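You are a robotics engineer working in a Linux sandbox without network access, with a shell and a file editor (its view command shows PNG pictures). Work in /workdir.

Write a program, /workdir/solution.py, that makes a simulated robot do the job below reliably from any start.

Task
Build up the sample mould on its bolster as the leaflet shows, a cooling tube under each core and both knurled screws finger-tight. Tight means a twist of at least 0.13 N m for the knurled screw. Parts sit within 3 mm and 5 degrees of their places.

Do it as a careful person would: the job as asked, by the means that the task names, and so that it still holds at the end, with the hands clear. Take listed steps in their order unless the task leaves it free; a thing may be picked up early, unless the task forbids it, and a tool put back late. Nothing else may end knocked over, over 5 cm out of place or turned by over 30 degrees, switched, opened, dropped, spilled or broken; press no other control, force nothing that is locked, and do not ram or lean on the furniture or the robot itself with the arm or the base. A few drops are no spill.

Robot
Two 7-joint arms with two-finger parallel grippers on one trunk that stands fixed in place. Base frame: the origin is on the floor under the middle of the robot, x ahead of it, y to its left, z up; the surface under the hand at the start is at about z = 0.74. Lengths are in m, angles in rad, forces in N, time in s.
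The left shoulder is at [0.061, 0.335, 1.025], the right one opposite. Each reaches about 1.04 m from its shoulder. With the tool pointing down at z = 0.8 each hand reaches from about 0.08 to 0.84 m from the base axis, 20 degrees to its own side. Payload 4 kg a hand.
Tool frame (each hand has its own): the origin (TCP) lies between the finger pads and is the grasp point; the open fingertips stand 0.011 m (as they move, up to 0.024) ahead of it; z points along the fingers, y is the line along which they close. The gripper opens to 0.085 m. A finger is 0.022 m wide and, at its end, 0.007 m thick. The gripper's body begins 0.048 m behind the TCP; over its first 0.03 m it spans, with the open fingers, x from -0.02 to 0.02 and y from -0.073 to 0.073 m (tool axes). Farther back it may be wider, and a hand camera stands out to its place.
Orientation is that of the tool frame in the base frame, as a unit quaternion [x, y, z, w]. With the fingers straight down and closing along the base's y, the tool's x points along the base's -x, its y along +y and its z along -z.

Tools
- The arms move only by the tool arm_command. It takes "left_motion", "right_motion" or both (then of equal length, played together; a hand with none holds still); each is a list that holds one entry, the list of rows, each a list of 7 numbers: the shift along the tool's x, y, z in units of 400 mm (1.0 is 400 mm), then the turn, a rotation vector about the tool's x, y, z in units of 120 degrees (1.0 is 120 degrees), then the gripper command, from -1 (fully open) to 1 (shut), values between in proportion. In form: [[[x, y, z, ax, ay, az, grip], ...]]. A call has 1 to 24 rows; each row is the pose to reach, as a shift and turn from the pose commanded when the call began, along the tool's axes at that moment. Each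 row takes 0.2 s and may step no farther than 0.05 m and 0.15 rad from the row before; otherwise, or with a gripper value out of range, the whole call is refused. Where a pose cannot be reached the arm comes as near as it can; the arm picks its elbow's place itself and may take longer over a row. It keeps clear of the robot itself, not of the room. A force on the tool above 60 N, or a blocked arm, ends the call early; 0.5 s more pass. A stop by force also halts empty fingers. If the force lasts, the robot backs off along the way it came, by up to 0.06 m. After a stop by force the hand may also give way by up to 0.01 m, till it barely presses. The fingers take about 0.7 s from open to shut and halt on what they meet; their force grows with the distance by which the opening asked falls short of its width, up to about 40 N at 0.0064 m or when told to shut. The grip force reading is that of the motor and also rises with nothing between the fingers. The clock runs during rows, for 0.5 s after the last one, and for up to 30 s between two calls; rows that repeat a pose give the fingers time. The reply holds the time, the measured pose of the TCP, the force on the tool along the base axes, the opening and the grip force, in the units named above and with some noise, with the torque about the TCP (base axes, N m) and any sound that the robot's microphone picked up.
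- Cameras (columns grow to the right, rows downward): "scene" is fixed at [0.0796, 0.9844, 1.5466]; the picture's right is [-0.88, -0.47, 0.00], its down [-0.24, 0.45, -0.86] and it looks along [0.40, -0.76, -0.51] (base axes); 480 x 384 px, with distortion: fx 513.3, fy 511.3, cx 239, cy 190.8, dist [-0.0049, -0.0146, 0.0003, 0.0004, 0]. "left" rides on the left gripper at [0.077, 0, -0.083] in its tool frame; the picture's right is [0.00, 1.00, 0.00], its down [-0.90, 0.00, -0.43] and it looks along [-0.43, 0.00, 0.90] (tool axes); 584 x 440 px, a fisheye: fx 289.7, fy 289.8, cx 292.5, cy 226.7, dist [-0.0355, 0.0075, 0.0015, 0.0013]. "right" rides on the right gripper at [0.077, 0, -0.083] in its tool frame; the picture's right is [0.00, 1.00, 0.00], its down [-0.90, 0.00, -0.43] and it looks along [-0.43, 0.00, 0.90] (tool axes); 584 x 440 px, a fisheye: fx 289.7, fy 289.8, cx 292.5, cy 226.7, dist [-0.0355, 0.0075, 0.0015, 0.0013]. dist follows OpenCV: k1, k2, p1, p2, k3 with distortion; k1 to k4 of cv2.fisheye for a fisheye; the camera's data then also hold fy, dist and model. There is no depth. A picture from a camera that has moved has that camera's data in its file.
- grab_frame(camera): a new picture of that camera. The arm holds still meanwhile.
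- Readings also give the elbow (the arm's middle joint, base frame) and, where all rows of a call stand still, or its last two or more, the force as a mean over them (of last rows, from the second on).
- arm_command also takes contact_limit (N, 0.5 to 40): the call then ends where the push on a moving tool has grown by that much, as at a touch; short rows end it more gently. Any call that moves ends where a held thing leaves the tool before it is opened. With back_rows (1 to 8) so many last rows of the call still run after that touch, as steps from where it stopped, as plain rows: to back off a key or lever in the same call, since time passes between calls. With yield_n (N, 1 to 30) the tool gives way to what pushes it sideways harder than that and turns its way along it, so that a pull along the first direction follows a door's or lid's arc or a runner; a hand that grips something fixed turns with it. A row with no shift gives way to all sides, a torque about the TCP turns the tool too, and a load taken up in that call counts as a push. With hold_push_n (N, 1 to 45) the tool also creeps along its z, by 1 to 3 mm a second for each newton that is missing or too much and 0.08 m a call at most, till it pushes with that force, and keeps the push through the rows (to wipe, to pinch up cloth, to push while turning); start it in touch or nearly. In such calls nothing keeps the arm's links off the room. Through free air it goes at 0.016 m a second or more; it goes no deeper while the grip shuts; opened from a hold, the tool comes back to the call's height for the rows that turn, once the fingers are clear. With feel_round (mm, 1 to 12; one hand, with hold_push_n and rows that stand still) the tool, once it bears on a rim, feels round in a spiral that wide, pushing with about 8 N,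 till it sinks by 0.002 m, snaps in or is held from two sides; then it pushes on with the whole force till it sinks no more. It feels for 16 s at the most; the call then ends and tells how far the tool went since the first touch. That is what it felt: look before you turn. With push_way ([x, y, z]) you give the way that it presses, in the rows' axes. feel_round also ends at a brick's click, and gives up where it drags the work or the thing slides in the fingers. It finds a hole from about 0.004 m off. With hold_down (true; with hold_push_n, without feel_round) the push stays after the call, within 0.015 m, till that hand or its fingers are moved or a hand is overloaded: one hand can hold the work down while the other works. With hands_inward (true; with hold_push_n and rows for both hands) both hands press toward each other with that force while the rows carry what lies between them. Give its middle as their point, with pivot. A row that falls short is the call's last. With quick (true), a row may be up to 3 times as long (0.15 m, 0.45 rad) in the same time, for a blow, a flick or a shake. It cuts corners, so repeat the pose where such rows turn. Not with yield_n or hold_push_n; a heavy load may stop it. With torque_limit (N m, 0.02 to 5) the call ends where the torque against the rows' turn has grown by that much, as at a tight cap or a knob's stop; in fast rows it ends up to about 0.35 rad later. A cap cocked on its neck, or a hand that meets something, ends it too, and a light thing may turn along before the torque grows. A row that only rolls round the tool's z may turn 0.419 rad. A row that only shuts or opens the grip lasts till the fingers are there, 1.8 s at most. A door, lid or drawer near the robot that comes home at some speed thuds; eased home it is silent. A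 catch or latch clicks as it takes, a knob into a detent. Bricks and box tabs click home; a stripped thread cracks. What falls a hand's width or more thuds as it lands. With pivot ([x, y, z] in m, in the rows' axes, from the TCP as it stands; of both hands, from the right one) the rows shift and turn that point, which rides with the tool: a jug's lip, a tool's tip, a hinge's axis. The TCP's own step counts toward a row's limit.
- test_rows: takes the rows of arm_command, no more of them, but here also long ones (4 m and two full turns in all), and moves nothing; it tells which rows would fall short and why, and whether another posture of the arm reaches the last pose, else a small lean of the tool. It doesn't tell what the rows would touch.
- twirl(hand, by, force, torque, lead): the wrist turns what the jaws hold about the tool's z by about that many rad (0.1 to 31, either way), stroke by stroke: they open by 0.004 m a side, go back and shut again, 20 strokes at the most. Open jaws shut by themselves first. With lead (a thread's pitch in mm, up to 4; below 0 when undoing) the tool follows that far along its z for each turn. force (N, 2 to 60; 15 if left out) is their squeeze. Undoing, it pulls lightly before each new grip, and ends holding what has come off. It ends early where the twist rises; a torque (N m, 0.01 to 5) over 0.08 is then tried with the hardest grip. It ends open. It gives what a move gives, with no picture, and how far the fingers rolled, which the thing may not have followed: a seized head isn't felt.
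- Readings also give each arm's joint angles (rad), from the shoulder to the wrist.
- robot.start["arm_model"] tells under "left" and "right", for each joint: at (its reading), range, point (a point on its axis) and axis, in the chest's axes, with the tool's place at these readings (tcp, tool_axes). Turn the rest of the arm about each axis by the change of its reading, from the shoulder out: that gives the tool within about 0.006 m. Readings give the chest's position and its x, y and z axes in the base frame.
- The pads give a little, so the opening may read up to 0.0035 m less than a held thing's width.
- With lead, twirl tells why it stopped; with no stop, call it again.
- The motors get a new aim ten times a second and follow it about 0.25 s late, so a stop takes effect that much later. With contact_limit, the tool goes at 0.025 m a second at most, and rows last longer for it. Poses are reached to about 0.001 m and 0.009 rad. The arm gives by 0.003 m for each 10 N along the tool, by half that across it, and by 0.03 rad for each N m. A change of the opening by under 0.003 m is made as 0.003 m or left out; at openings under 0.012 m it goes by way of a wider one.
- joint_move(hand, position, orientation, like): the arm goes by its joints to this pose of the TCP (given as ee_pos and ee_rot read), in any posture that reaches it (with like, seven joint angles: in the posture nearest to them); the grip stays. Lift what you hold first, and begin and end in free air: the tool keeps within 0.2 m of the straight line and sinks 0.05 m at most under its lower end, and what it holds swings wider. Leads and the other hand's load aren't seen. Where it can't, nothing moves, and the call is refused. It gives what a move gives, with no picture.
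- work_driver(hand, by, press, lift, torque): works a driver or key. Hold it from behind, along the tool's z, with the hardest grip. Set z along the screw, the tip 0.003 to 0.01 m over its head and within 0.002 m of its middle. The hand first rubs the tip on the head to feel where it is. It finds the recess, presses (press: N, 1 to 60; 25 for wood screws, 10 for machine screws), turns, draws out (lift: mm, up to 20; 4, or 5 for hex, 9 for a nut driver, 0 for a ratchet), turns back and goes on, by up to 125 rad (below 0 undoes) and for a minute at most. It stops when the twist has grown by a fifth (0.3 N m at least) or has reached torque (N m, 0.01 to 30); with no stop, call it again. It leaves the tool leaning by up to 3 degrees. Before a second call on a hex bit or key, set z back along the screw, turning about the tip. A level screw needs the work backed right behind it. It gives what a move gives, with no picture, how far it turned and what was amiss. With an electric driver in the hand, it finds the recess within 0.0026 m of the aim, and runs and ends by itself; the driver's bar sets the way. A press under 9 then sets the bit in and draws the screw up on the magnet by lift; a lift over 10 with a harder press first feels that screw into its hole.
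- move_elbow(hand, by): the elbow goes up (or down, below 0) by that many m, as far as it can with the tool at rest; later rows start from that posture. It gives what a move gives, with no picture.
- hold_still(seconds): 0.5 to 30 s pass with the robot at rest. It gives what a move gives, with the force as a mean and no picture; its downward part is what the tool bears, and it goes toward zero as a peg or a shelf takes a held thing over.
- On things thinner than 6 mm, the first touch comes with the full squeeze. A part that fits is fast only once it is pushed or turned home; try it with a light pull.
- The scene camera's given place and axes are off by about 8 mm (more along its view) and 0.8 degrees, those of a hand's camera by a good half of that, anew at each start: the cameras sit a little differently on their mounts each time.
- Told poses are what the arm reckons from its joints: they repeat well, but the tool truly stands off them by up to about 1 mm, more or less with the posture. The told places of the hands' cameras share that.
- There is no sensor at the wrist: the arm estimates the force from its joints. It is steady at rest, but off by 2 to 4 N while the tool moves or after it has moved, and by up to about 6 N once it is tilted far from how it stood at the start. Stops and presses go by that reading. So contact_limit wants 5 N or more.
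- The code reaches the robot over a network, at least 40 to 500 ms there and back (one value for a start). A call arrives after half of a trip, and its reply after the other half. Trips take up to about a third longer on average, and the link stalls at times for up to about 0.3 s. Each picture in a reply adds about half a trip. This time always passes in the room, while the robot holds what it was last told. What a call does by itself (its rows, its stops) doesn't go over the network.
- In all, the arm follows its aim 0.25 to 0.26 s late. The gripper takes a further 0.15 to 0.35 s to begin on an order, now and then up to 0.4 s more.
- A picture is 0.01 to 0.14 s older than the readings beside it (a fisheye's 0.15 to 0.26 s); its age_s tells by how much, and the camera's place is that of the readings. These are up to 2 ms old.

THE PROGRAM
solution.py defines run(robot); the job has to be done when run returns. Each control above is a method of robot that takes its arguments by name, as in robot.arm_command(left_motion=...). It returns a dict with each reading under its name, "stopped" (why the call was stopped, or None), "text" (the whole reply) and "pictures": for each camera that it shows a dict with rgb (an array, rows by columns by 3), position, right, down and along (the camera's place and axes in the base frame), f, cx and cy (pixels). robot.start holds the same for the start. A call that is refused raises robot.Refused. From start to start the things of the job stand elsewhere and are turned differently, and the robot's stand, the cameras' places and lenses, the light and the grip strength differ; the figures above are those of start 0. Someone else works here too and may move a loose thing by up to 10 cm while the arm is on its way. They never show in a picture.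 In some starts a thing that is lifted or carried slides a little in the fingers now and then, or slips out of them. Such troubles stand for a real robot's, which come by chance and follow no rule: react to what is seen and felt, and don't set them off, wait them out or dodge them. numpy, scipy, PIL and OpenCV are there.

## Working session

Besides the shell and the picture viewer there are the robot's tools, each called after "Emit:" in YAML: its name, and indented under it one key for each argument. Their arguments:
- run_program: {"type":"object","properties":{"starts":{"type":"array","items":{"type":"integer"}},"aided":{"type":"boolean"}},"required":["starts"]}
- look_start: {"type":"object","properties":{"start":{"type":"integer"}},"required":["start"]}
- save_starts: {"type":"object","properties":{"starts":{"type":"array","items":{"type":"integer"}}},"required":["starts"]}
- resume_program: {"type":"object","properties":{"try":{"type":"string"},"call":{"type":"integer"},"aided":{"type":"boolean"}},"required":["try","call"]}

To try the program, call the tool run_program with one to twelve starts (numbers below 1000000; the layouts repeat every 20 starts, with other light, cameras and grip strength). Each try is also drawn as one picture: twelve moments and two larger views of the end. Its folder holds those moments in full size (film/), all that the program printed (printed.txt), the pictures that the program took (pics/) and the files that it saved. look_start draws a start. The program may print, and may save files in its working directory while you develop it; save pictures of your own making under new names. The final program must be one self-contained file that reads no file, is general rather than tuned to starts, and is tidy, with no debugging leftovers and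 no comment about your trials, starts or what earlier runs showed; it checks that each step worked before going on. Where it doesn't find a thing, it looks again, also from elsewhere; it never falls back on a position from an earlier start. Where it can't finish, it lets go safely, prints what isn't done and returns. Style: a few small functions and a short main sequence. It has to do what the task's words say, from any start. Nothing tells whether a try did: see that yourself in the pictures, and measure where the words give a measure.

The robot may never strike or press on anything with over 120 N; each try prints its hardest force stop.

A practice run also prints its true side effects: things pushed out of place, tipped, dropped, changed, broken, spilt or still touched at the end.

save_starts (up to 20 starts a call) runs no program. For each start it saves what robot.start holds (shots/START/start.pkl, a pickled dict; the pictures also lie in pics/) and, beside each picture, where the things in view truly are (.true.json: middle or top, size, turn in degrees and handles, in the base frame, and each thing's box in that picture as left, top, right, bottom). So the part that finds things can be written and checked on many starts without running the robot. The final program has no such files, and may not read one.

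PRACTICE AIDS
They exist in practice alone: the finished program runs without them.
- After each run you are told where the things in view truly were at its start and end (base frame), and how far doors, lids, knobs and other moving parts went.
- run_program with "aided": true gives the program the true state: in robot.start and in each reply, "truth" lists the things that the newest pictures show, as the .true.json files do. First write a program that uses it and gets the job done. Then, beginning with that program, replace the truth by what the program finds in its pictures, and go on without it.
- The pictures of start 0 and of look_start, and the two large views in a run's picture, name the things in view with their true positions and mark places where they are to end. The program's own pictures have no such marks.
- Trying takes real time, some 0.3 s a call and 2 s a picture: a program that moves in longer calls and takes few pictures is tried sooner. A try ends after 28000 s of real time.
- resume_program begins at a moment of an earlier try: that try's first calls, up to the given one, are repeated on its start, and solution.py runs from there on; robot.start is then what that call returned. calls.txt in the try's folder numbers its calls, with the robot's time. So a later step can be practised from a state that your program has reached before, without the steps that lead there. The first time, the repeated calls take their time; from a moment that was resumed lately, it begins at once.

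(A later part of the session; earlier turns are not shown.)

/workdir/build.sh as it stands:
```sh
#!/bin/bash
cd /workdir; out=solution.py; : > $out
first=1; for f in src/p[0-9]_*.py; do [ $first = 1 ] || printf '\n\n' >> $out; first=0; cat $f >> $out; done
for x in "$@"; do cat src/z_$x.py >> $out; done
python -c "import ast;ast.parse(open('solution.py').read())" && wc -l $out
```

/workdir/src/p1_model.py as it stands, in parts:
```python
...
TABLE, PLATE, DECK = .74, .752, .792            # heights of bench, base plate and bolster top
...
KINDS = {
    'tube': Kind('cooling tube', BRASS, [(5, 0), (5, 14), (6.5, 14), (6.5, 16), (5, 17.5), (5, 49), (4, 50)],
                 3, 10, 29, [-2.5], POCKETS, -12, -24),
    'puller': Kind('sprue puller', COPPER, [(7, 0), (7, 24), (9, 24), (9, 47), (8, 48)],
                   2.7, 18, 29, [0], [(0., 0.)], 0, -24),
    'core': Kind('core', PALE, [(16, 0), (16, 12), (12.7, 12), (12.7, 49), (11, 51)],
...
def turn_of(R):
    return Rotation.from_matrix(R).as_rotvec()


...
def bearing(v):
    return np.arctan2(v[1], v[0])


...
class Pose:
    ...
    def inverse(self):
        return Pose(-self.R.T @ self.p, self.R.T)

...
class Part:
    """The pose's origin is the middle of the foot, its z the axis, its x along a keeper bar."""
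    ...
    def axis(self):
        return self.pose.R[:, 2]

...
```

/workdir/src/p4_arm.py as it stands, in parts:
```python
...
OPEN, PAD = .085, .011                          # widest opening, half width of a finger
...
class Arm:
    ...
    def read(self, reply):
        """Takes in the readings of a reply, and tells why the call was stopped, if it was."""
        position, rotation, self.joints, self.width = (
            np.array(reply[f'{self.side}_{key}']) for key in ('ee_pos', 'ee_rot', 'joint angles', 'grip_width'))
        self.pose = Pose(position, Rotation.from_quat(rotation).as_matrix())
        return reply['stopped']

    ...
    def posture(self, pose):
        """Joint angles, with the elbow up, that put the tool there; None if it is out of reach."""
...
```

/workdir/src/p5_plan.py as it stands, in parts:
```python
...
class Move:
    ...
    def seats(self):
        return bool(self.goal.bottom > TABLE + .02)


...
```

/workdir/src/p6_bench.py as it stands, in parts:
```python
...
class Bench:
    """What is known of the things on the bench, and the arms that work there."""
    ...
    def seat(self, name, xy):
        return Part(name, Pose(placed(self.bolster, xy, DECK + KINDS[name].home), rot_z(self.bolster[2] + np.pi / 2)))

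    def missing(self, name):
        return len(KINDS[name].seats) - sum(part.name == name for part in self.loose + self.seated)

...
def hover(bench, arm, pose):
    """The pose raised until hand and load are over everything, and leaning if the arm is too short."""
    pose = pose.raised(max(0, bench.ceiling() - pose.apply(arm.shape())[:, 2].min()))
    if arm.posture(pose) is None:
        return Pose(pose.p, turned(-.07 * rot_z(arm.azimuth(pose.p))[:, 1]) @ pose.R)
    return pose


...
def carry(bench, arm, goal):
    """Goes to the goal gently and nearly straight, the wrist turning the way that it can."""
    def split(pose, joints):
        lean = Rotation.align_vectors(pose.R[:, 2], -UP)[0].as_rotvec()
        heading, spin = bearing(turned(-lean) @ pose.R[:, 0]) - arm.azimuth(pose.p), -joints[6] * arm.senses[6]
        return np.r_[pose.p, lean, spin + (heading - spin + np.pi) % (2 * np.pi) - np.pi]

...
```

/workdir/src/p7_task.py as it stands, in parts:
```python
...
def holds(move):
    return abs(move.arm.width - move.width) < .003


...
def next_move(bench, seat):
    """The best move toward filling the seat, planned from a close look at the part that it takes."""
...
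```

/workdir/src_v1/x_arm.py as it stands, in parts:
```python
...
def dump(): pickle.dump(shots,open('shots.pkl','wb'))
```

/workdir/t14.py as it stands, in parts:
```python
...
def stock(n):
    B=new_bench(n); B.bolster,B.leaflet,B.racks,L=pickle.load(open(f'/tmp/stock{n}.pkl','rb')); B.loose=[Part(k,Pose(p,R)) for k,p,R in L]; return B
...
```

```bash
cd /workdir && cat > src/z_spy.py <<'E'


# ---- development wrapper
import time as _time, pickle as _pickle, traceback as _tb
_log = open('log.txt', 'w'); _ev = []; _S = {'truth': [], 'pic': -1, 't': 0, 'n': 0}
def L(*a): print(f"[{_S['n']} {_S['t']:.0f}s]", *a, file=_log, flush=True)
def _r(x, k=1e3, d=1): return np.round(np.asarray(x, float) * k, d).tolist()
_NM = {'brass cooling tube': 'tube', 'mould core': 'core', 'bronze stripper ring': 'ring', 'keeper bar': 'keeper', 'copper sprue puller': 'puller', 'thick guide pillar': 'thick', 'thin guide pillar': 'thin', 'knurled screw': 'screw'}
def _true(part):
    ts = [t for t in _S['truth'] if _NM.get(t['name']) == part.name]
    if not ts: return ''
    t = min(ts, key=lambda t: np.linalg.norm(t['centre'] - part.middle))
    return f"err {_r(part.middle - t['centre'])} tilt {t.get('tilt')}" if np.linalg.norm(t['centre'] - part.middle) < .06 else ''
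def _deg(x): return round(float(np.degrees(np.arccos(np.clip(x, -1, 1)))))
def _pack(views):
    return [dict(png=cv2.imencode('.png', np.uint8(v.rgb))[1], p=v.pose.p, R=v.pose.R, focal=v.focal, centre=v.centre, dist=v.dist) for v in views]
def _pp(p): return p and (p.name, p.pose.p, p.pose.R)
def _state(b): return dict(n=_S['n'], truth=_S['truth'], bolster=b.bolster, leaflet=b.leaflet, racks=list(b.racks), loose=[_pp(p) for p in b.loose], seated=[_pp(p) for p in b.seated])
class _Spy:
    def __init__(s, robot): s._r = robot; s.start = robot.start; s.Refused = robot.Refused
    def __getattr__(s, name):
        def call(**kw):
            try: r = getattr(s._r, name)(**kw)
            except s._r.Refused as e:
                L('REFUSED', name, str(e)[:100], {k: _r(v, 1, 2) for k, v in kw.items() if k in ('position', 'like')}, _S.get('joints')); raise
            _S['n'] += 1; _S['t'] = r.get('t', _S['t'])
            if r.get('truth') and r.get('pictures'): _S['truth'] = r['truth']
            side = kw.get('hand') or ('left' if 'left_motion' in kw else 'right' if 'right_motion' in kw else None)
            _S['joints'] = [r.get(k + '_joint angles') for k in ('left', 'right')]
            opts = {k: v for k, v in kw.items() if k not in ('hand', 'position', 'orientation', 'like', 'left_motion', 'right_motion', 'push_way')}
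            if side and (opts or r.get('stopped')):
                L('   ', name, side[0], opts, _r(r[side + '_ee_pos']), 'F', r[side + '_force'], 'w', r[side + '_grip_width'], '|', (r.get('stopped') or '')[:90])
            extra = [l for l in r['text'].split('\n') if any(w in l for w in ('sound', 'thud', 'crack', 'click', 'short', 'rolled', 'went since'))]
            if extra: L('       ', ' '.join(extra)[:200])
            return r
        return call
def _wrap(name, after=None, before=None):
    f = globals()[name]
    def g(*a, **k):
        if before: before(*a, **k)
        t = _time.process_time(); r = f(*a, **k); _S['cpu'] = _time.process_time() - t
        if after: after(r, *a, **k)
        return r
    globals()[name] = g
_wrap('best_fit', lambda r, *a: _S.setdefault('fits', []).append(r))
def _ins(r, bench, arm, part, heading):
    views, found = r; sc = _r([f[1] for f in _S.pop('fits', [])], 1, 2)
    if found: L('inspect', part.name, 'shift', _r(found.middle - part.middle), 'lean', _deg(found.axis[2]), sc, _true(found))
    else: L('inspect', part.name, 'NOT FOUND', _r(part.middle), sc, _true(part))
    if part.lying or not found or part.bottom > TABLE + .005: _ev.append(dict(_state(bench), tag='inspect', part=_pp(part), found=_pp(found), views=_pack(views)))
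_wrap('inspect', _ins, lambda *a: _S.pop('fits', None))
_wrap('look_at_bolster', lambda r, *a: _S.__setitem__('deck', r))
_confirm = confirm
def confirm(bench, arm, seat):
    try: _confirm(bench, arm, seat)
    except Trouble:
        _ev.append(dict(_state(bench), tag='confirm', part=_pp(seat), views=_pack(_S['deck']))); raise
    finally:
        p, sc = _S['fits'][-1]; L('confirm', seat.name, _r(p.middle - seat.middle), round(sc, 2), _true(seat))
_wrap('search_bolster', lambda r, b: (L('search_bolster', r), _ev.append(dict(_S['state'], tag='deck', truth=_S['truth'], before=_pack(_S['before']), views=_pack(_S['deck'])))),
      lambda b: _S.update(before=b.last_look[1], state=_state(b)))
_wrap('calibrate', lambda r, *a: L('calibrate', _r(r[0]), _r(r[1]), round(r[2], 2)))
_take = Bench.take_stock
def _take_stock(b, views):
    if b.surveys in (1, 2): _ev.append(dict(_state(b), tag='survey', views=_pack(views)))
    _take(b, views)
Bench.take_stock = _take_stock
_wrap('survey', lambda r, b: L('survey', f"cpu {_S['cpu']:.0f}", 'missing', {k: b.missing(k) for k in KINDS if b.missing(k)}, 'lying', [(p.name, _r(p.middle, d=0)) for p in b.loose if p.lying], 'bolster', _r(b.bolster, d=0)))
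_wrap('pick_up', before=lambda b, m: L('PICK', m.part.name, m.arm.side, 'cost %.2f' % m.cost, 'at', _r(m.pick.p), 'tilt', _deg(-m.pick.R[2, 2]), 'head', _r(bearing(m.pick.R[:, 0]), 57.3, 0), '->', _r(m.place.p), _deg(-m.place.R[2, 2]), _r(bearing(m.place.R[:, 0]), 57.3, 0), 'w', _r(m.width)))
_wrap('check_grip', before=lambda m: holds(m) or L('    width', m.arm.width))
def _carried(r, bench, arm, goal):
    e = goal.inverse() @ arm.pose; dev = arm.joints - arm.posture(goal)
    if np.linalg.norm(e.p) > .003 or abs(dev).max() > .5: L('    carried', _r(e.p), _r(turn_of(e.R)), 'joints off', _r(dev, 1, 1))
_wrap('carry', _carried)
_print = print
def print(*a, **k):
    if 'file' not in k: L('PRINT', *a)
    _print(*[str(x)[:70] for x in a] if 'file' not in k else a, **k)
_sv = survey
def survey(b):
    if b.surveys >= _S.get('max_surveys', 6): raise SystemError('too many surveys')
    _sv(b)
_run = run
def run(robot):
    try: _run(_Spy(robot))
    except Exception:
        L(_tb.format_exc()); _print(_tb.format_exc()[-60:])
    finally:
        _print('calls', _S['n'], 't', _S['t'], 'cpu', round(_time.process_time())); _pickle.dump(_ev, open('ev.pkl', 'wb'))
E
./build.sh spy; export OMP_NUM_THREADS=1; cat > t27.py <<'E'
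exec(open('t14.py').read().split("if __name__")[0])
class Fake:
    Refused=KeyError
B=stock(6); import types
for a in B.arms:
    def follow(poses,a=a,**o):
        prev=a.pose; mx=[0,0]
        for p in poses:
            d=prev.inverse()@p; mx=np.maximum(mx,[np.linalg.norm(d.p),np.linalg.norm(turn_of(d.R))]); prev=p
        print('  follow',len(poses),mx.round(3),'zmax',round(max(p.p[2] for p in poses),3),'none',sum(a.posture(p) is None for p in poses)); a.pose=poses[-1]; a.joints=a.posture(a.pose)
    a.follow=follow
for name in ('keeper','screw','screw'):
    m=next_move(B,B.seat(name,KINDS[name].seats[0])); a=m.arm; B.loose.remove(m.part)
    a.load=Part(name,m.pick.inverse()@m.part.pose); a.width=m.width; a.opening=0; a.pose=hover(B,a,m.pick); a.joints=a.posture(a.pose)
    t=time.time(); carry(B,a,hover(B,a,m.place)); print(name,time.time()-t); a.load=None; a.opening=OPEN
E
python t27.py
```

```text
1331 solution.py
  follow 27 [0.016 0.069] zmax 0.87 none 0
keeper 0.25727057456970215
  follow 38 [0.006 0.07 ] zmax 0.89 none 0
screw 0.2778143882751465
  follow 30 [0.007 0.069] zmax 0.891 none 0
screw 0.2555348873138428
```

Emit:
run_program:
  starts: [0,1,2,3,4,5,6,7,8,9]
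  aided: true

```text
start 0: the program ran to its end; ended at 1723 s after 735 calls; force stops 0; side effects: none; picture: runs/014_start0/film.png
truly, at the start (base frame, m): brass cooling tube middle [0.571, 0.192, 0.765], turned 74.0 degrees; mould core middle [0.651, 0.156, 0.766], turned 110.0 degrees; bronze stripper ring middle [0.654, -0.462, 0.746], turned 179.0 degrees; brass cooling tube middle [0.524, 0.056, 0.765], turned 148.0 degrees; mould core middle [0.481, -0.128, 0.766], turned 72.0 degrees; bronze stripper ring middle [0.485, -0.226, 0.746], turned -172.0 degrees; brass cooling tube middle [0.657, 0.037, 0.765], turned -143.0 degrees; mould core middle [0.712, 0.326, 0.766], turned -85.0 degrees; bronze stripper ring middle [0.557, -0.369, 0.746], turned 2.0 degrees; brass cooling tube middle [0.494, -0.004, 0.765], turned 128.0 degrees; mould core middle [0.58, 0.124, 0.766], turned -144.0 degrees; bronze stripper ring middle [0.729, -0.23, 0.746], turned 88.0 degrees; keeper bar middle [0.727, 0.102, 0.746], turned -97.0 degrees; keeper bar middle [0.669, -0.348, 0.746], turned -6.0 degrees; copper sprue puller middle [0.441, -0.318, 0.764], turned -69.0 degrees; thick guide pillar middle [0.437, -0.378, 0.784], turned -44.0 degrees
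truly, at the end (base frame, m): brass cooling tube middle [0.584, -0.074, 0.793], turned 44.0 degrees; mould core middle [0.651, 0.156, 0.766], turned 110.0 degrees; bronze stripper ring middle [0.654, -0.462, 0.746], turned 179.0 degrees; mould core middle [0.656, -0.073, 0.806], turned 75.0 degrees; bronze stripper ring middle [0.485, -0.226, 0.746], turned -172.0 degrees; mould core middle [0.712, 0.327, 0.766], turned -75.0 degrees; bronze stripper ring middle [0.557, -0.369, 0.746], turned 2.0 degrees; brass cooling tube middle [0.584, -0.166, 0.793], turned 133.0 degrees; mould core middle [0.656, -0.166, 0.806], turned -129.0 degrees; bronze stripper ring middle [0.729, -0.23, 0.746], turned 88.0 degrees; keeper bar middle [0.727, 0.102, 0.746], turned -97.0 degrees; keeper bar middle [0.669, -0.348, 0.746], turned -6.0 degrees; copper sprue puller middle [0.62, -0.12, 0.792], turned -99.0 degrees; thick guide pillar middle [0.437, -0.378, 0.784], turned -44.0 degrees; thin guide pillar middle [0.707, -0.283, 0.784], turned -77.0 degrees; knurled screw middle [0.832, -0.426, 0.749], turned 44.0 degrees
Setback: the cooling tube is not in the fingers
Setback: the core did not go in
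Setback: the core is not in the fingers
Setback: the core does not sit in its place
Setback: the core did not go in
Setback: the core did not go in
^^^^^^^^^^^^^^^^^^^^^^^^^^^^^
SystemError: too many surveys

calls 735 t 1721.9 cpu 96

start 1: the program ran to its end; ended at 1723 s after 738 calls; force stops 0; side effects: none; picture: runs/014_start1/film.png
truly, at the start (base frame, m): brass cooling tube middle [0.378, 0.403, 0.765], turned 152.0 degrees; mould core middle [0.735, 0.366, 0.766], turned -80.0 degrees; bronze stripper ring middle [0.412, -0.135, 0.746], turned 106.0 degrees; brass cooling tube middle [0.485, -0.023, 0.765], turned 103.0 degrees; mould core middle [0.64, 0.333, 0.766], turned -177.0 degrees; bronze stripper ring middle [0.69, -0.269, 0.746], turned -70.0 degrees; brass cooling tube middle [0.48, 0.41, 0.765], turned 136.0 degrees; mould core middle [0.803, 0.197, 0.766], turned -156.0 degrees; bronze stripper ring middle [0.55, -0.494, 0.746], turned 177.0 degrees; brass cooling tube middle [0.384, 0.01, 0.765], turned 78.0 degrees; mould core middle [0.703, 0.166, 0.766], turned -179.0 degrees; bronze stripper ring middle [0.743, -0.387, 0.746], turned -79.0 degrees; keeper bar middle [0.565, 0.23, 0.746], turned -139.0 degrees; keeper bar middle [0.576, -0.289, 0.746], turned -108.0 degrees; copper sprue puller middle [0.392, -0.064, 0.764], turned 140.0 degrees; thick guide pillar middle [0.71, -0.201, 0.784], turned -12.0 degrees
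truly, at the end (base frame, m): mould core middle [0.534, 0.026, 0.806], turned -123.0 degrees; bronze stripper ring middle [0.534, 0.027, 0.81], turned 120.0 degrees; mould core middle [0.606, 0.026, 0.806], turned 153.0 degrees; bronze stripper ring middle [0.605, -0.065, 0.81], turned -57.0 degrees; mould core middle [0.534, -0.066, 0.806], turned 175.0 degrees; bronze stripper ring middle [0.605, 0.026, 0.81], turned -120.0 degrees; mould core middle [0.606, -0.066, 0.806], turned 151.0 degrees; bronze stripper ring middle [0.534, -0.066, 0.81], turned -31.0 degrees; keeper bar middle [0.534, -0.02, 0.798], turned 90.0 degrees; keeper bar middle [0.606, -0.019, 0.798], turned -90.0 degrees; copper sprue puller middle [0.57, -0.02, 0.792], turned 156.0 degrees; thick guide pillar middle [0.618, 0.076, 0.812], turned 17.0 degrees; thin guide pillar middle [0.522, -0.116, 0.812], turned 50.0 degrees; knurled screw middle [0.606, -0.02, 0.8], turned -87.0 degrees; knurled screw middle [0.534, -0.02, 0.8], turned 92.0 degrees
Setback: the arm fell short
calls 738 t 1723.4 cpu 83

start 2: the program ran to its end; ended at 1703 s after 767 calls; force stops 0; side effects: none; picture: runs/014_start2/film.png
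truly, at the start (base frame, m): brass cooling tube middle [0.367, 0.341, 0.765], turned -48.0 degrees; mould core middle [0.546, 0.107, 0.766], turned -179.0 degrees; bronze stripper ring middle [0.649, -0.594, 0.746], turned -119.0 degrees; brass cooling tube middle [0.617, 0.127, 0.765], turned -131.0 degrees; mould core middle [0.682, -0.115, 0.766], turned -62.0 degrees; bronze stripper ring middle [0.577, -0.554, 0.746], turned -78.0 degrees; brass cooling tube middle [0.531, 0.159, 0.765], turned 60.0 degrees; mould core middle [0.686, 0.066, 0.766], turned -62.0 degrees; bronze stripper ring middle [0.383, -0.467, 0.746], turned 84.0 degrees; brass cooling tube middle [0.385, 0.3, 0.765], turned -125.0 degrees; mould core middle [0.526, 0.321, 0.766], turned -13.0 degrees; bronze stripper ring middle [0.408, -0.228, 0.746], turned -142.0 degrees; keeper bar middle [0.425, -0.017, 0.746], turned 49.0 degrees; keeper bar middle [0.588, -0.322, 0.746], turned 16.0 degrees; copper sprue puller middle [0.768, -0.424, 0.764], turned 106.0 degrees; thick guide pillar middle [0.394, -0.163, 0.784], turned 96.0 degrees
truly, at the end (base frame, m): mould core middle [0.606, -0.166, 0.806], turned 149.0 degrees; bronze stripper ring middle [0.606, -0.074, 0.81], turned -44.0 degrees; mould core middle [0.606, -0.074, 0.806], turned -44.0 degrees; bronze stripper ring middle [0.607, -0.166, 0.81], turned -2.0 degrees; mould core middle [0.534, -0.166, 0.806], turned -88.0 degrees; bronze stripper ring middle [0.535, -0.166, 0.81], turned 147.0 degrees; mould core middle [0.534, -0.074, 0.806], turned -60.0 degrees; bronze stripper ring middle [0.533, -0.074, 0.81], turned -150.0 degrees; keeper bar middle [0.534, -0.12, 0.798], turned 90.0 degrees; keeper bar middle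 [0.606, -0.119, 0.798], turned 90.0 degrees; copper sprue puller middle [0.57, -0.12, 0.792], turned 146.0 degrees; thick guide pillar middle [0.618, -0.024, 0.812], turned 97.0 degrees; thin guide pillar middle [0.522, -0.216, 0.812], turned -126.0 degrees; knurled screw middle [0.606, -0.12, 0.8], turned -107.0 degrees; knurled screw middle [0.534, -0.12, 0.8], turned 4.0 degrees
Setback: the core is not in the fingers
Setback: the keeper bar is not in the fingers
calls 767 t 1703.3 cpu 79

start 3: the program ran to its end; ended at 1397 s after 696 calls; force stops 0; side effects: none; picture: runs/014_start3/film.png
truly, at the start (base frame, m): brass cooling tube middle [0.722, 0.202, 0.765], turned 72.0 degrees; mould core middle [0.733, 0.004, 0.766], turned 84.0 degrees; bronze stripper ring middle [0.637, -0.384, 0.746], turned -111.0 degrees; brass cooling tube middle [0.617, 0.326, 0.765], turned 52.0 degrees; mould core middle [0.492, -0.006, 0.766], turned 118.0 degrees; bronze stripper ring middle [0.704, -0.46, 0.746], turned -14.0 degrees; brass cooling tube middle [0.784, 0.31, 0.765], turned -79.0 degrees; mould core middle [0.548, 0.379, 0.766], turned -46.0 degrees; bronze stripper ring middle [0.522, -0.128, 0.746], turned -9.0 degrees; brass cooling tube middle [0.612, 0.204, 0.765], turned -174.0 degrees; mould core middle [0.7, 0.253, 0.766], turned -107.0 degrees; bronze stripper ring middle [0.595, -0.261, 0.746], turned -62.0 degrees; keeper bar middle [0.62, 0.15, 0.746], turned 2.0 degrees; keeper bar middle [0.442, -0.158, 0.746], turned 75.0 degrees; copper sprue puller middle [0.434, -0.445, 0.764], turned -116.0 degrees; thick guide pillar middle [0.476, -0.588, 0.784], turned 74.0 degrees
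truly, at the end (base frame, m): brass cooling tube middle [0.584, -0.116, 0.793], turned 26.0 degrees; mould core middle [0.733, 0.004, 0.766], turned 84.0 degrees; bronze stripper ring middle [0.637, -0.384, 0.746], turned -111.0 degrees; mould core middle [0.483, -0.015, 0.766], turned 126.0 degrees; bronze stripper ring middle [0.704, -0.46, 0.746], turned -14.0 degrees; brass cooling tube middle [0.656, -0.116, 0.793], turned -124.0 degrees; mould core middle [0.656, -0.023, 0.806], turned -60.0 degrees; bronze stripper ring middle [0.522, -0.128, 0.746], turned -9.0 degrees; brass cooling tube middle [0.584, -0.024, 0.793], turned 171.0 degrees; mould core middle [0.751, 0.19, 0.755], turned -145.0 degrees; bronze stripper ring middle [0.595, -0.261, 0.746], turned -62.0 degrees; keeper bar middle [0.62, 0.15, 0.746], turned 2.0 degrees; keeper bar middle [0.442, -0.158, 0.746], turned 75.0 degrees; copper sprue puller middle [0.62, -0.07, 0.792], turned -70.0 degrees; thick guide pillar middle [0.476, -0.588, 0.784], turned 74.0 degrees; thin guide pillar middle [0.747, -0.333, 0.784], turned 11.0 degrees
Setback: the core is not in the fingers
Setback: the core does not sit in its place
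Setback: the core did not go in
Setback: the core did not go in
Setback: the core did not go in
Setback: the core did not go in
^^^^^^^^^^^^^^^^^^^^^^^^^^^^^
SystemError: too many surveys

calls 696 t 1396.9 cpu 99

start 4: the program ran to its end; ended at 1609 s after 710 calls; force stops 0; side effects: none; picture: runs/014_start4/film.png
truly, at the start (base frame, m): brass cooling tube middle [0.441, 0.104, 0.765], turned -4.0 degrees; mould core middle [0.741, 0.248, 0.766], turned -155.0 degrees; bronze stripper ring middle [0.46, -0.365, 0.746], turned 89.0 degrees; brass cooling tube middle [0.525, 0.27, 0.765], turned 45.0 degrees; mould core middle [0.646, -0.098, 0.766], turned 121.0 degrees; bronze stripper ring middle [0.548, -0.388, 0.746], turned 174.0 degrees; brass cooling tube middle [0.663, 0.14, 0.765], turned -66.0 degrees; mould core middle [0.335, 0.269, 0.766], turned -107.0 degrees; bronze stripper ring middle [0.552, -0.529, 0.746], turned -132.0 degrees; brass cooling tube middle [0.379, 0.05, 0.765], turned -1.0 degrees; mould core middle [0.448, 0.275, 0.766], turned 7.0 degrees; bronze stripper ring middle [0.495, -0.297, 0.746], turned 78.0 degrees; keeper bar middle [0.384, -0.077, 0.746], turned 68.0 degrees; keeper bar middle [0.622, -0.311, 0.746], turned -96.0 degrees; copper sprue puller middle [0.38, -0.207, 0.764], turned 19.0 degrees; thick guide pillar middle [0.394, -0.527, 0.784], turned -174.0 degrees
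truly, at the end (base frame, m): brass cooling tube middle [0.556, -0.116, 0.793], turned -19.0 degrees; mould core middle [0.741, 0.248, 0.766], turned -155.0 degrees; bronze stripper ring middle [0.46, -0.365, 0.746], turned 89.0 degrees; mould core middle [0.556, -0.024, 0.806], turned -134.0 degrees; bronze stripper ring middle [0.548, -0.388, 0.746], turned 174.0 degrees; brass cooling tube middle [0.484, -0.024, 0.793], turned -81.0 degrees; mould core middle [0.335, 0.269, 0.766], turned -107.0 degrees; bronze stripper ring middle [0.552, -0.529, 0.746], turned -132.0 degrees; brass cooling tube middle [0.484, -0.116, 0.793], turned -11.0 degrees; mould core middle [0.444, 0.28, 0.766], turned 1.0 degrees; bronze stripper ring middle [0.495, -0.297, 0.746], turned 78.0 degrees; keeper bar middle [0.384, -0.077, 0.746], turned 68.0 degrees; keeper bar middle [0.622, -0.311, 0.746], turned -96.0 degrees; copper sprue puller middle [0.52, -0.07, 0.792], turned 35.0 degrees; thick guide pillar middle [0.394, -0.527, 0.784], turned -174.0 degrees; thin guide pillar middle [0.631, -0.443, 0.784], turned -88.0 degrees
Setback: the core does not sit in its place
Setback: the core did not go in
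Setback: the core did not go in
Setback: the core did not go in
Setback: the core did not go in
Setback: the core did not go in
^^^^^^^^^^^^^^^^^^^^^^^^^^^^^
SystemError: too many surveys

calls 710 t 1608.6 cpu 85

start 5: the program ran to its end; ended at 1617 s after 710 calls; force stops 0; side effects: none; picture: runs/014_start5/film.png
truly, at the start (base frame, m): brass cooling tube middle [0.318, 0.142, 0.765], turned -57.0 degrees; mould core middle [0.528, 0.14, 0.766], turned -56.0 degrees; bronze stripper ring middle [0.459, -0.271, 0.746], turned 55.0 degrees; brass cooling tube middle [0.369, 0.482, 0.765], turned 103.0 degrees; mould core middle [0.42, 0.384, 0.766], turned 178.0 degrees; bronze stripper ring middle [0.536, -0.229, 0.746], turned -79.0 degrees; brass cooling tube middle [0.279, -0.064, 0.765], turned 103.0 degrees; mould core middle [0.551, 0.355, 0.766], turned -161.0 degrees; bronze stripper ring middle [0.55, -0.057, 0.746], turned -109.0 degrees; brass cooling tube middle [0.557, 0.433, 0.765], turned -64.0 degrees; mould core middle [0.363, 0.421, 0.766], turned 60.0 degrees; bronze stripper ring middle [0.316, -0.457, 0.746], turned 145.0 degrees; keeper bar middle [0.479, 0.24, 0.746], turned 160.0 degrees; keeper bar middle [0.417, -0.192, 0.746], turned -2.0 degrees; copper sprue puller middle [0.292, 0.084, 0.764], turned 130.0 degrees; thick guide pillar middle [0.555, -0.124, 0.784], turned 42.0 degrees
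truly, at the end (base frame, m): mould core middle [0.384, 0.076, 0.806], turned -86.0 degrees; bronze stripper ring middle [0.456, -0.016, 0.81], turned 86.0 degrees; mould core middle [0.456, -0.016, 0.806], turned 117.0 degrees; bronze stripper ring middle [0.456, 0.076, 0.81], turned -49.0 degrees; mould core middle [0.456, 0.076, 0.806], turned 167.0 degrees; bronze stripper ring middle [0.384, 0.076, 0.81], turned -122.0 degrees; mould core middle [0.384, -0.016, 0.806], turned 0.0 degrees; bronze stripper ring middle [0.383, -0.016, 0.81], turned -150.0 degrees; keeper bar middle [0.456, 0.03, 0.798], turned 89.0 degrees; keeper bar middle [0.383, 0.03, 0.798], turned 90.0 degrees; copper sprue puller middle [0.42, 0.03, 0.792], turned 130.0 degrees; thick guide pillar middle [0.468, 0.126, 0.812], turned 56.0 degrees; thin guide pillar middle [0.372, -0.066, 0.812], turned 92.0 degrees; knurled screw middle [0.456, 0.03, 0.8], turned 55.0 degrees; knurled screw middle [0.384, 0.03, 0.8], turned 91.0 degrees
Setback: the fingers met something on their way down
calls 710 t 1617.1 cpu 81

start 6: the program ran to its end; ended at 2059 s after 923 calls; force stops 0; side effects: none; picture: runs/014_start6/film.png
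truly, at the start (base frame, m): brass cooling tube middle [0.468, 0.205, 0.765], turned -73.0 degrees; mould core middle [0.581, 0.339, 0.766], turned -92.0 degrees; bronze stripper ring middle [0.388, -0.007, 0.746], turned -143.0 degrees; brass cooling tube middle [0.341, 0.36, 0.765], turned 46.0 degrees; mould core middle [0.355, 0.174, 0.766], turned 57.0 degrees; bronze stripper ring middle [0.331, -0.148, 0.746], turned 108.0 degrees; brass cooling tube middle [0.682, 0.056, 0.765], turned -158.0 degrees; mould core middle [0.635, 0.12, 0.766], turned 168.0 degrees; bronze stripper ring middle [0.473, -0.337, 0.746], turned -103.0 degrees; brass cooling tube middle [0.63, 0.247, 0.765], turned -64.0 degrees; mould core middle [0.409, 0.109, 0.766], turned 126.0 degrees; bronze stripper ring middle [0.712, -0.362, 0.746], turned 148.0 degrees; keeper bar middle [0.607, 0.465, 0.746], turned 14.0 degrees; keeper bar middle [0.56, -0.224, 0.746], turned 127.0 degrees; copper sprue puller middle [0.456, -0.431, 0.764], turned 56.0 degrees; thick guide pillar middle [0.488, -0.481, 0.784], turned 98.0 degrees
truly, at the end (base frame, m): mould core middle [0.556, 0.076, 0.806], turned -124.0 degrees; bronze stripper ring middle [0.485, 0.076, 0.81], turned -174.0 degrees; mould core middle [0.484, 0.076, 0.806], turned 58.0 degrees; bronze stripper ring middle [0.484, -0.016, 0.81], turned -178.0 degrees; mould core middle [0.556, -0.016, 0.806], turned 157.0 degrees; bronze stripper ring middle [0.557, 0.076, 0.81], turned -60.0 degrees; mould core middle [0.484, -0.016, 0.806], turned 79.0 degrees; bronze stripper ring middle [0.556, -0.016, 0.81], turned -171.0 degrees; keeper bar middle [0.556, 0.03, 0.798], turned -90.0 degrees; keeper bar middle [0.484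, 0.03, 0.798], turned -91.0 degrees; copper sprue puller middle [0.52, 0.03, 0.792], turned 116.0 degrees; thick guide pillar middle [0.358, -0.196, 0.765], turned 32.0 degrees; thin guide pillar middle [0.576, -0.342, 0.784], turned 26.0 degrees; knurled screw middle [0.556, 0.03, 0.8], turned 81.0 degrees; knurled screw middle [0.484, 0.03, 0.8], turned 165.0 degrees; pin block middle [0.395, -0.27, 0.749], turned -90.0 degrees
Setback: stopped in row 24 (right hand): the held thing left the tool; the comm
Setback: stopped in row 17 (right hand): the held thing left the tool; the comm
Setback: no thick guide pillar can be reached
Setback: no thick guide pillar can be reached
Setback: no thick guide pillar can be reached
Setback: no thick guide pillar can be reached
^^^^^^^^^^^^^^^^^^^^^^^^^^^^^
SystemError: too many surveys

calls 923 t 2058.8 cpu 100

start 7: the program ran to its end; ended at 1521 s after 635 calls; force stops 0; side effects: none; picture: runs/014_start7/film.png
truly, at the start (base frame, m): brass cooling tube middle [0.38, 0.183, 0.765], turned -98.0 degrees; mould core middle [0.676, 0.254, 0.766], turned 2.0 degrees; bronze stripper ring middle [0.501, -0.596, 0.746], turned -132.0 degrees; brass cooling tube middle [0.431, 0.066, 0.765], turned 108.0 degrees; mould core middle [0.613, 0.406, 0.766], turned 134.0 degrees; bronze stripper ring middle [0.509, -0.328, 0.746], turned -78.0 degrees; brass cooling tube middle [0.382, 0.342, 0.765], turned -171.0 degrees; mould core middle [0.447, -0.061, 0.766], turned 108.0 degrees; bronze stripper ring middle [0.379, -0.382, 0.746], turned -125.0 degrees; brass cooling tube middle [0.636, 0.263, 0.765], turned 28.0 degrees; mould core middle [0.621, 0.336, 0.766], turned -68.0 degrees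; bronze stripper ring middle [0.749, -0.409, 0.746], turned 158.0 degrees; keeper bar middle [0.636, 0.128, 0.746], turned -17.0 degrees; keeper bar middle [0.559, -0.257, 0.746], turned -5.0 degrees; copper sprue puller middle [0.502, -0.396, 0.764], turned 103.0 degrees; thick guide pillar middle [0.682, -0.349, 0.784], turned -20.0 degrees
truly, at the end (base frame, m): mould core middle [0.534, -0.024, 0.806], turned -29.0 degrees; bronze stripper ring middle [0.606, -0.115, 0.81], turned -59.0 degrees; mould core middle [0.534, -0.116, 0.806], turned 74.0 degrees; bronze stripper ring middle [0.606, -0.024, 0.81], turned -32.0 degrees; mould core middle [0.606, -0.116, 0.806], turned 91.0 degrees; bronze stripper ring middle [0.534, -0.116, 0.81], turned -152.0 degrees; mould core middle [0.606, -0.024, 0.806], turned -99.0 degrees; bronze stripper ring middle [0.534, -0.024, 0.81], turned -157.0 degrees; keeper bar middle [0.606, -0.07, 0.798], turned -90.0 degrees; keeper bar middle [0.534, -0.07, 0.798], turned 90.0 degrees; copper sprue puller middle [0.57, -0.07, 0.792], turned 147.0 degrees; thick guide pillar middle [0.618, 0.026, 0.812], turned 25.0 degrees; thin guide pillar middle [0.522, -0.166, 0.812], turned 91.0 degrees; knurled screw middle [0.534, -0.07, 0.8], turned -96.0 degrees; knurled screw middle [0.606, -0.07, 0.8], turned -77.0 degrees
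calls 635 t 1520.7 cpu 56

start 8: the program ran to its end; ended at 1166 s after 681 calls; force stops 0; side effects: none; picture: runs/014_start8/film.png
truly, at the start (base frame, m): brass cooling tube middle [0.596, 0.281, 0.765], turned 62.0 degrees; mould core middle [0.394, 0.14, 0.766], turned 46.0 degrees; bronze stripper ring middle [0.592, -0.389, 0.746], turned 76.0 degrees; brass cooling tube middle [0.426, 0.475, 0.765], turned -36.0 degrees; mould core middle [0.781, 0.404, 0.766], turned 154.0 degrees; bronze stripper ring middle [0.433, -0.095, 0.746], turned -90.0 degrees; brass cooling tube middle [0.381, 0.324, 0.765], turned 165.0 degrees; mould core middle [0.688, 0.172, 0.766], turned 146.0 degrees; bronze stripper ring middle [0.398, 0.023, 0.746], turned 21.0 degrees; brass cooling tube middle [0.54, 0.242, 0.765], turned -24.0 degrees; mould core middle [0.459, 0.179, 0.766], turned -19.0 degrees; bronze stripper ring middle [0.722, -0.235, 0.746], turned 165.0 degrees; keeper bar middle [0.569, 0.507, 0.746], turned -56.0 degrees; keeper bar middle [0.755, -0.441, 0.746], turned -103.0 degrees; copper sprue puller middle [0.461, 0.013, 0.764], turned 120.0 degrees; thick guide pillar middle [0.536, -0.21, 0.784], turned 27.0 degrees
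truly, at the end (base frame, m): mould core middle [0.534, 0.076, 0.806], turned 48.0 degrees; bronze stripper ring middle [0.592, -0.389, 0.746], turned 76.0 degrees; mould core middle [0.534, -0.016, 0.806], turned 109.0 degrees; bronze stripper ring middle [0.433, -0.095, 0.746], turned -90.0 degrees; mould core middle [0.606, 0.076, 0.806], turned 133.0 degrees; bronze stripper ring middle [0.398, 0.023, 0.746], turned 21.0 degrees; mould core middle [0.606, -0.016, 0.806], turned -33.0 degrees; bronze stripper ring middle [0.722, -0.235, 0.746], turned 165.0 degrees; keeper bar middle [0.606, 0.03, 0.798], turned -90.0 degrees; keeper bar middle [0.533, 0.031, 0.798], turned -90.0 degrees; copper sprue puller middle [0.57, 0.03, 0.792], turned 120.0 degrees; thick guide pillar middle [0.536, -0.21, 0.784], turned 27.0 degrees; thin guide pillar middle [0.436, -0.427, 0.784], turned 31.0 degrees; knurled screw middle [0.641, -0.252, 0.749], turned 148.0 degrees; knurled screw middle [0.559, -0.275, 0.75], turned 156.0 degrees; pin block middle [0.445, -0.27, 0.749], turned -90.0 degrees
Setback: the keeper bar is not in the fingers
Setback: no keeper bar can be reached
Setback: no keeper bar can be reached
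Setback: no keeper bar can be reached
Setback: no keeper bar can be reached
Setback: no keeper bar can be reached
^^^^^^^^^^^^^^^^^^^^^^^^^^^^^
SystemError: too many surveys

calls 681 t 1166.0 cpu 77

start 9: the program ran to its end; ended at 1835 s after 752 calls; force stops 0; side effects: none; picture: runs/014_start9/film.png
truly, at the start (base frame, m): brass cooling tube middle [0.429, 0.032, 0.765], turned 176.0 degrees; mould core middle [0.565, 0.211, 0.766], turned -40.0 degrees; bronze stripper ring middle [0.385, -0.376, 0.746], turned -98.0 degrees; brass cooling tube middle [0.445, 0.372, 0.765], turned -74.0 degrees; mould core middle [0.698, -0.016, 0.766], turned -125.0 degrees; bronze stripper ring middle [0.43, -0.613, 0.746], turned -103.0 degrees; brass cooling tube middle [0.668, 0.118, 0.765], turned 140.0 degrees; mould core middle [0.693, 0.218, 0.766], turned 77.0 degrees; bronze stripper ring middle [0.648, -0.429, 0.746], turned 35.0 degrees; brass cooling tube middle [0.397, 0.118, 0.765], turned 25.0 degrees; mould core middle [0.602, 0.384, 0.766], turned -163.0 degrees; bronze stripper ring middle [0.701, -0.522, 0.746], turned 167.0 degrees; keeper bar middle [0.571, 0.105, 0.746], turned 1.0 degrees; keeper bar middle [0.576, -0.331, 0.746], turned -175.0 degrees; copper sprue puller middle [0.381, -0.27, 0.764], turned -75.0 degrees; thick guide pillar middle [0.714, -0.415, 0.784], turned 27.0 degrees
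truly, at the end (base frame, m): mould core middle [0.606, -0.166, 0.806], turned -76.0 degrees; bronze stripper ring middle [0.534, -0.165, 0.81], turned -29.0 degrees; mould core middle [0.606, -0.074, 0.806], turned -119.0 degrees; bronze stripper ring middle [0.606, -0.166, 0.81], turned -29.0 degrees; mould core middle [0.534, -0.166, 0.806], turned 33.0 degrees; bronze stripper ring middle [0.606, -0.074, 0.81], turned 90.0 degrees; mould core middle [0.534, -0.074, 0.806], turned 149.0 degrees; bronze stripper ring middle [0.534, -0.073, 0.81], turned -24.0 degrees; keeper bar middle [0.534, -0.119, 0.798], turned -90.0 degrees; keeper bar middle [0.606, -0.12, 0.798], turned -90.0 degrees; copper sprue puller middle [0.57, -0.12, 0.792], turned -75.0 degrees; thick guide pillar middle [0.618, -0.024, 0.812], turned 57.0 degrees; thin guide pillar middle [0.522, -0.216, 0.812], turned -103.0 degrees; knurled screw middle [0.606, -0.12, 0.8], turned -90.0 degrees
Setback: stopped in row 23 (right hand): the held thing left the tool; the comm
Setback: stopped in row 15 (right hand): the held thing left the tool; the comm
calls 752 t 1835.0 cpu 74
```

```bash
cd /workdir && cat > lg.py <<'E'
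import re,sys,glob
def short(l):
    l=re.sub(r"arm_command |stopped (in row \d+ )?\((left|right) hand\): |(left|right) joints allow a turn about the tool's z of: \[[^]]*\]|; the comm.*| \d+s(?=\])|F \[.*?\] |bolster \[.*|cpu \d+ |missing \{\} |'|,",'',l)
    l=l.replace("{contact_limit: 6}","lower").replace("{contact_limit: 8}","reach").replace('Setback: ','').replace('{} ','')
    l=re.sub(r"the force on the tool.*",'TOUCH',l); l=re.sub(r"\{hold_push_n.*?\}",'feel',l); l=re.sub(r' +',' ',l); l=re.sub(r'(\d{3})\.\d',r'\1',l); l=re.sub(r'(\d)\.0\b',r'\1',l)
    return l.rstrip()[:150]
if __name__=='__main__':
  before=int(sys.argv[2]) if len(sys.argv)>2 else 3; most=int(sys.argv[3]) if len(sys.argv)>3 else 9
  for d in sorted(glob.glob(f'runs/{sys.argv[1]}')):
    L=[l for l in open(d+'/log.txt') if l.startswith('[') and 'search_bolster False' not in l and 'went since' not in l]; keep=set(); last=None; k=0
    for i,l in enumerate(L):
        if 'PRINT' in l or 'REFUSED' in l:
            msg=l.split(']',1)[1]
            if (msg!=last or 'survey' not in L[i-1]) and k<most: keep|=set(range(max(0,i-before),min(len(L),i+2))); k+=1
            last=msg
    print('==',d)
    for i in sorted(keep): print(short(L[i]))
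E
python lg.py '014_start[034]' 3 4; python lg.py '014_start[125689]' 2 3
```

```text
== runs/014_start0
[121] r reach [494 -2.3 794] w 0.0201 |
[123] r [493 -2 882] w 0 | the held thing left the tool
[123] width 0
[123] PRINT the cooling tube is not in the fingers
[189] survey lying [(tube [467 -21 746]) (screw [452 -460 750]) (screw [834 -423 750])]
[351] r lower [654 -75 831] w 0.0251 | TOUCH
[352] r feel [656 -73.2 830] w 0.0251 |
[356] r lower [481 -125 791] w 0.0251 | TOUCH
[359] PRINT the core did not go in
[420] survey lying [(screw [453 -460 750]) (screw [834 -423 750])]
[453] r reach [577 119 788] w 0.0353 |
[455] r [578 120 863] w 0 | the held thing left the tool
[455] width 0
[455] PRINT the core is not in the fingers
[519] survey lying [(screw [454 -460 750]) (screw [834 -423 750])]
[535] r feel [652 -165 828] w 0.0251 |
[536] r lower [652 -165 828] w 0.0251 |
[545] confirm core [-1.7 5.1 1.1] 0.44 err [1.5 -1.5 -1.5] tilt 7
[545] PRINT the core does not sit in its place
[606] survey missing {core: 1} lying [(screw [453 -460 750]) (screw [834 -423 750])]
== runs/014_start3
[241] l [696 253 895] w 0 | the held thing left the tool
[241] heard: thud
[241] width 0
[241] PRINT the core is not in the fingers
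[306] survey lying [(screw [558 -564 750]) (screw [668 -245 750]) (core [757 192 756])]
[315] l reach [545 376 788] w 0.036 |
[320] l lower [653 -21.5 828] w 0.0252 |
[329] confirm core [-0.7 -1.7 4.1] 0.42 err [1.1 -0.1 -0.5] tilt 0
[329] PRINT the core does not sit in its place
[391] survey missing {core: 1} lying [(screw [560 -563 750]) (screw [668 -245 750]) (core [757 192 756])]
[412] r lower [649 -34.7 867] w 0.0252 | TOUCH
[413] r feel [656 -41.6 867] w 0.0252 |
[417] r lower [490 -8.2 785] w 0.0252 |
[420] PRINT the core did not go in
[481] survey missing {core: 1} lying [(screw [558 -565 750]) (screw [668 -245 750]) (core [757 193 756])]
[502] r lower [651 -30.1 868] w 0.0252 | TOUCH
[503] r feel [651 -30.5 867] w 0.0252 |
[507] r lower [488 -5.8 785] w 0.0252 |
[510] PRINT the core did not go in
[571] survey missing {core: 1} lying [(screw [558 -564 750]) (screw [668 -245 750]) (core [754 190 756])]
== runs/014_start4
[240] r reach [647 -96.8 786] w 0.0357 |
[245] r lower [556 -21.9 827] w 0.0251 | TOUCH
[254] confirm core [-1 -1 3.7] 0.4 err [0.6 1.4 -0.5] tilt 0
[254] PRINT the core does not sit in its place
[315] survey missing {core: 1} lying [(screw [345 -449 750]) (screw [309 -378 750])]
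[335] l lower [550 -25.9 867] w 0.0251 | TOUCH
[336] l feel [551 -26.4 866] w 0.0251 |
[340] l lower [448 276 784] w 0.0251 |
[343] PRINT the core did not go in
[405] survey missing {core: 1} lying [(screw [346 -448 750]) (screw [310 -377 750])]
[425] l lower [554 -21.8 871] w 0.0251 | TOUCH
[426] l feel [554 -20.8 866] w 0.0251 |
[430] l lower [446 276 783] w 0.0251 |
[433] PRINT the core did not go in
[495] survey missing {core: 1} lying [(screw [346 -449 750]) (screw [311 -378 750])]
[515] l lower [557 -21.5 869] w 0.0251 | TOUCH
[516] l feel [559 -19.9 866] w 0.0251 |
[520] l lower [449 276 783] w 0.0251 |
[523] PRINT the core did not go in
[585] survey missing {core: 1} lying [(screw [345 -449 750]) (screw [312 -378 750])]
== runs/014_start1
[487] carried [0.4 0.1 -0.3] [-1.3 -3.6 2.8] joints off [0.6 0.1 0.8 0 0.1 -0.5 -0.4]
[489] l lower [608 229 767] w 0.0196 | TOUCH
[492] PRINT the arm fell short
[554] survey lying [(screw [630 214 750])]
== runs/014_start2
[314] l reach [682 68.7 790] w 0.0356 |
[315] width 0
[315] PRINT the core is not in the fingers
[380] survey lying [(screw [590 -476 750]) (screw [449 -111 750])]
[417] r [590 -321 847] w 0.0328 | the held thing left the tool
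[417] width 0.0328
[417] PRINT the keeper bar is not in the fingers
[483] survey lying [(screw [590 -477 750]) (screw [448 -112 750])]
== runs/014_start5
[354] PICK keeper right cost 0.24 at [418 -191 763] tilt 0 head -2 -> [384 30.3 843] 0 90 w 44
[357] r reach [417 -191 772] w 0.0542 | TOUCH
[357] PRINT the fingers met something on their way down
[423] survey lying [(screw [237 62 750]) (screw [560 72 750])]
== runs/014_start6
[396] r [612 -87.9 885] w 0 | the held thing left the tool
[396] heard: thud
[396] PRINT the held thing left the tool
[460] survey lying [(screw [405 -77 750]) (screw [715 72 750])]
[666] r [526 -178 925] w 0 | the held thing left the tool
[666] heard: thud
[666] PRINT the held thing left the tool
[730] survey missing {thick: 1} lying []
[730] PRINT no thick guide pillar can be reached
[792] survey missing {thick: 1} lying []
== runs/014_start8
[361] r lower [543 27.2 841] w 0.0253 | TOUCH
[361] width 0.0253
[361] PRINT the keeper bar is not in the fingers
[427] survey missing {keeper: 1} lying [(screw [559 -274 750]) (screw [639 -249 750])]
[427] PRINT no keeper bar can be reached
[489] survey missing {keeper: 1} lying [(screw [558 -274 750]) (screw [639 -250 750])]
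== runs/014_start9
[426] r [537 -280 890] w 0 | the held thing left the tool
[426] heard: thud
[426] PRINT the held thing left the tool
[490] survey lying [(screw [732 -240 750])]
[541] r [647 -260 873] w 0 | the held thing left the tool
[541] heard: thud
[541] PRINT the held thing left the tool
[605] survey lying []
```

```bash
cd /workdir && grep -h confirm runs/014*/log.txt | python -c "
import sys,re,collections,numpy as np
R=collections.defaultdict(list)
for l in sys.stdin:
    m=re.search(r'confirm (\w+) (\[.*?\]) ([\d.]+)',l)
    if m: R[m[1]].append(eval(m[2])+[float(m[3])])
for k,r in R.items():
    r=np.array(r); print(k,len(r),'max',abs(r[:,:3]).max(0),'z',r[:,2].mean().round(1),np.sort(r[:,3])[:5],np.median(r[:,3]))
"; grep -h carried runs/014*/log.txt | cut -c1-140 | head -20; grep -hE "thud|crack|click|sound" runs/014*/log.txt | cut -d']' -f2- | sort | uniq -c | sort -rn | head
```

```text
tube 40 max [1.5 0.9 3.5] z -1.0 [0.72 0.73 0.74 0.74 0.74] 0.78
puller 10 max [0.9 0.6 0.8] z 0.0 [0.77 0.78 0.78 0.78 0.79] 0.79
core 32 max [1.7 5.1 4.1] z 1.0 [0.4  0.42 0.43 0.43 0.44] 0.51
keeper 13 max [1.5 1.3 1.9] z -0.9 [0.63 0.65 0.66 0.66 0.68] 0.72
screw 12 max [0.9 0.9 1.4] z 0.6 [0.7  0.74 0.74 0.74 0.74] 0.745
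ring 24 max [1.6 1.8 1.1] z -0.0 [0.73 0.73 0.75 0.75 0.76] 0.78
thick 5 max [0.4 1.  0.8] z 0.3 [0.47 0.49 0.49 0.51 0.52] 0.49
thin 5 max [0.9 1.2 2.1] z 1.0 [0.55 0.55 0.56 0.56 0.59] 0.56
[278 624s]     carried [0.3, -1.1, -0.1] [4.1, 2.8, -3.3] joints off [-0.2, 0.1, -0.6, -0.0, 0.5, -0.1, -0.3]
[358 668s]     carried [1.0, 0.6, 0.3] [-0.0, -5.7, -0.3] joints off [-0.3, 0.1, -0.5, -0.0, 0.4, 0.1, -0.3]
[386 737s]     carried [-0.5, 0.2, 0.1] [-0.8, 1.0, 1.2] joints off [0.2, 0.0, 0.6, 0.0, -0.4, 0.1, 0.2]
[427 818s]     carried [-0.0, -0.8, 2.0] [-3.2, 7.4, 6.4] joints off [-0.4, 0.2, -1.0, -0.0, -2.2, -2.4, 2.6]
[487 1072s]     carried [0.4, 0.1, -0.3] [-1.3, -3.6, 2.8] joints off [0.6, 0.1, 0.8, 0.0, 0.1, -0.5, -0.4]
[570 1215s]     carried [0.3, 0.0, 0.6] [4.3, 7.1, -0.0] joints off [-0.6, 0.3, -1.0, -0.0, 1.2, -0.1, -0.9]
[198 383s]     carried [-0.7, -0.7, 1.5] [5.0, -1.5, -5.4] joints off [-0.3, 0.1, -0.7, -0.0, 0.6, 0.1, -0.3]
[606 1274s]     carried [0.5, 0.0, 0.6] [3.8, -0.3, -1.2] joints off [-0.3, 0.1, -0.8, -0.0, 0.6, 0.0, -0.3]
[488 897s]     carried [-0.3, -0.1, -0.6] [-1.6, 2.5, 3.6] joints off [-0.7, 0.4, -1.2, -0.0, -2.0, -1.7, 2.1]
[524 1095s]     carried [0.3, 0.4, 0.2] [4.8, -5.8, -5.6] joints off [0.2, 0.0, 0.6, -0.0, -0.5, 0.1, 0.2]
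[546 1145s]     carried [-0.7, -0.5, -0.1] [-3.2, 1.3, -5.5] joints off [-0.8, 0.3, -1.2, -0.0, -1.7, -1.1, 1.7]
[368 741s]     carried [-0.5, -0.4, 0.1] [2.8, 5.7, 0.8] joints off [-0.3, 0.1, -0.6, -0.0, 0.5, 0.1, -0.3]
[534 1204s]     carried [0.3, 0.2, -0.4] [3.2, -0.0, 3.0] joints off [-0.7, 0.3, -1.1, -0.0, -1.9, -1.4, 2.1]
[413 831s]     carried [0.5, 0.6, -0.0] [-7.7, -1.8, -0.2] joints off [-0.3, 0.1, -0.5, -0.0, 0.5, -0.1, -0.3]
[472 1086s]     carried [-0.7, 0.7, 0.9] [4.4, -0.1, -1.8] joints off [-0.4, 0.1, -0.6, -0.0, 0.6, -0.1, -0.5]
[391 826s]     carried [-1.0, 0.3, 0.2] [3.8, 4.0, -1.7] joints off [-0.3, 0.1, -0.6, -0.0, 0.5, -0.1, -0.4]
      5          heard: thud
```

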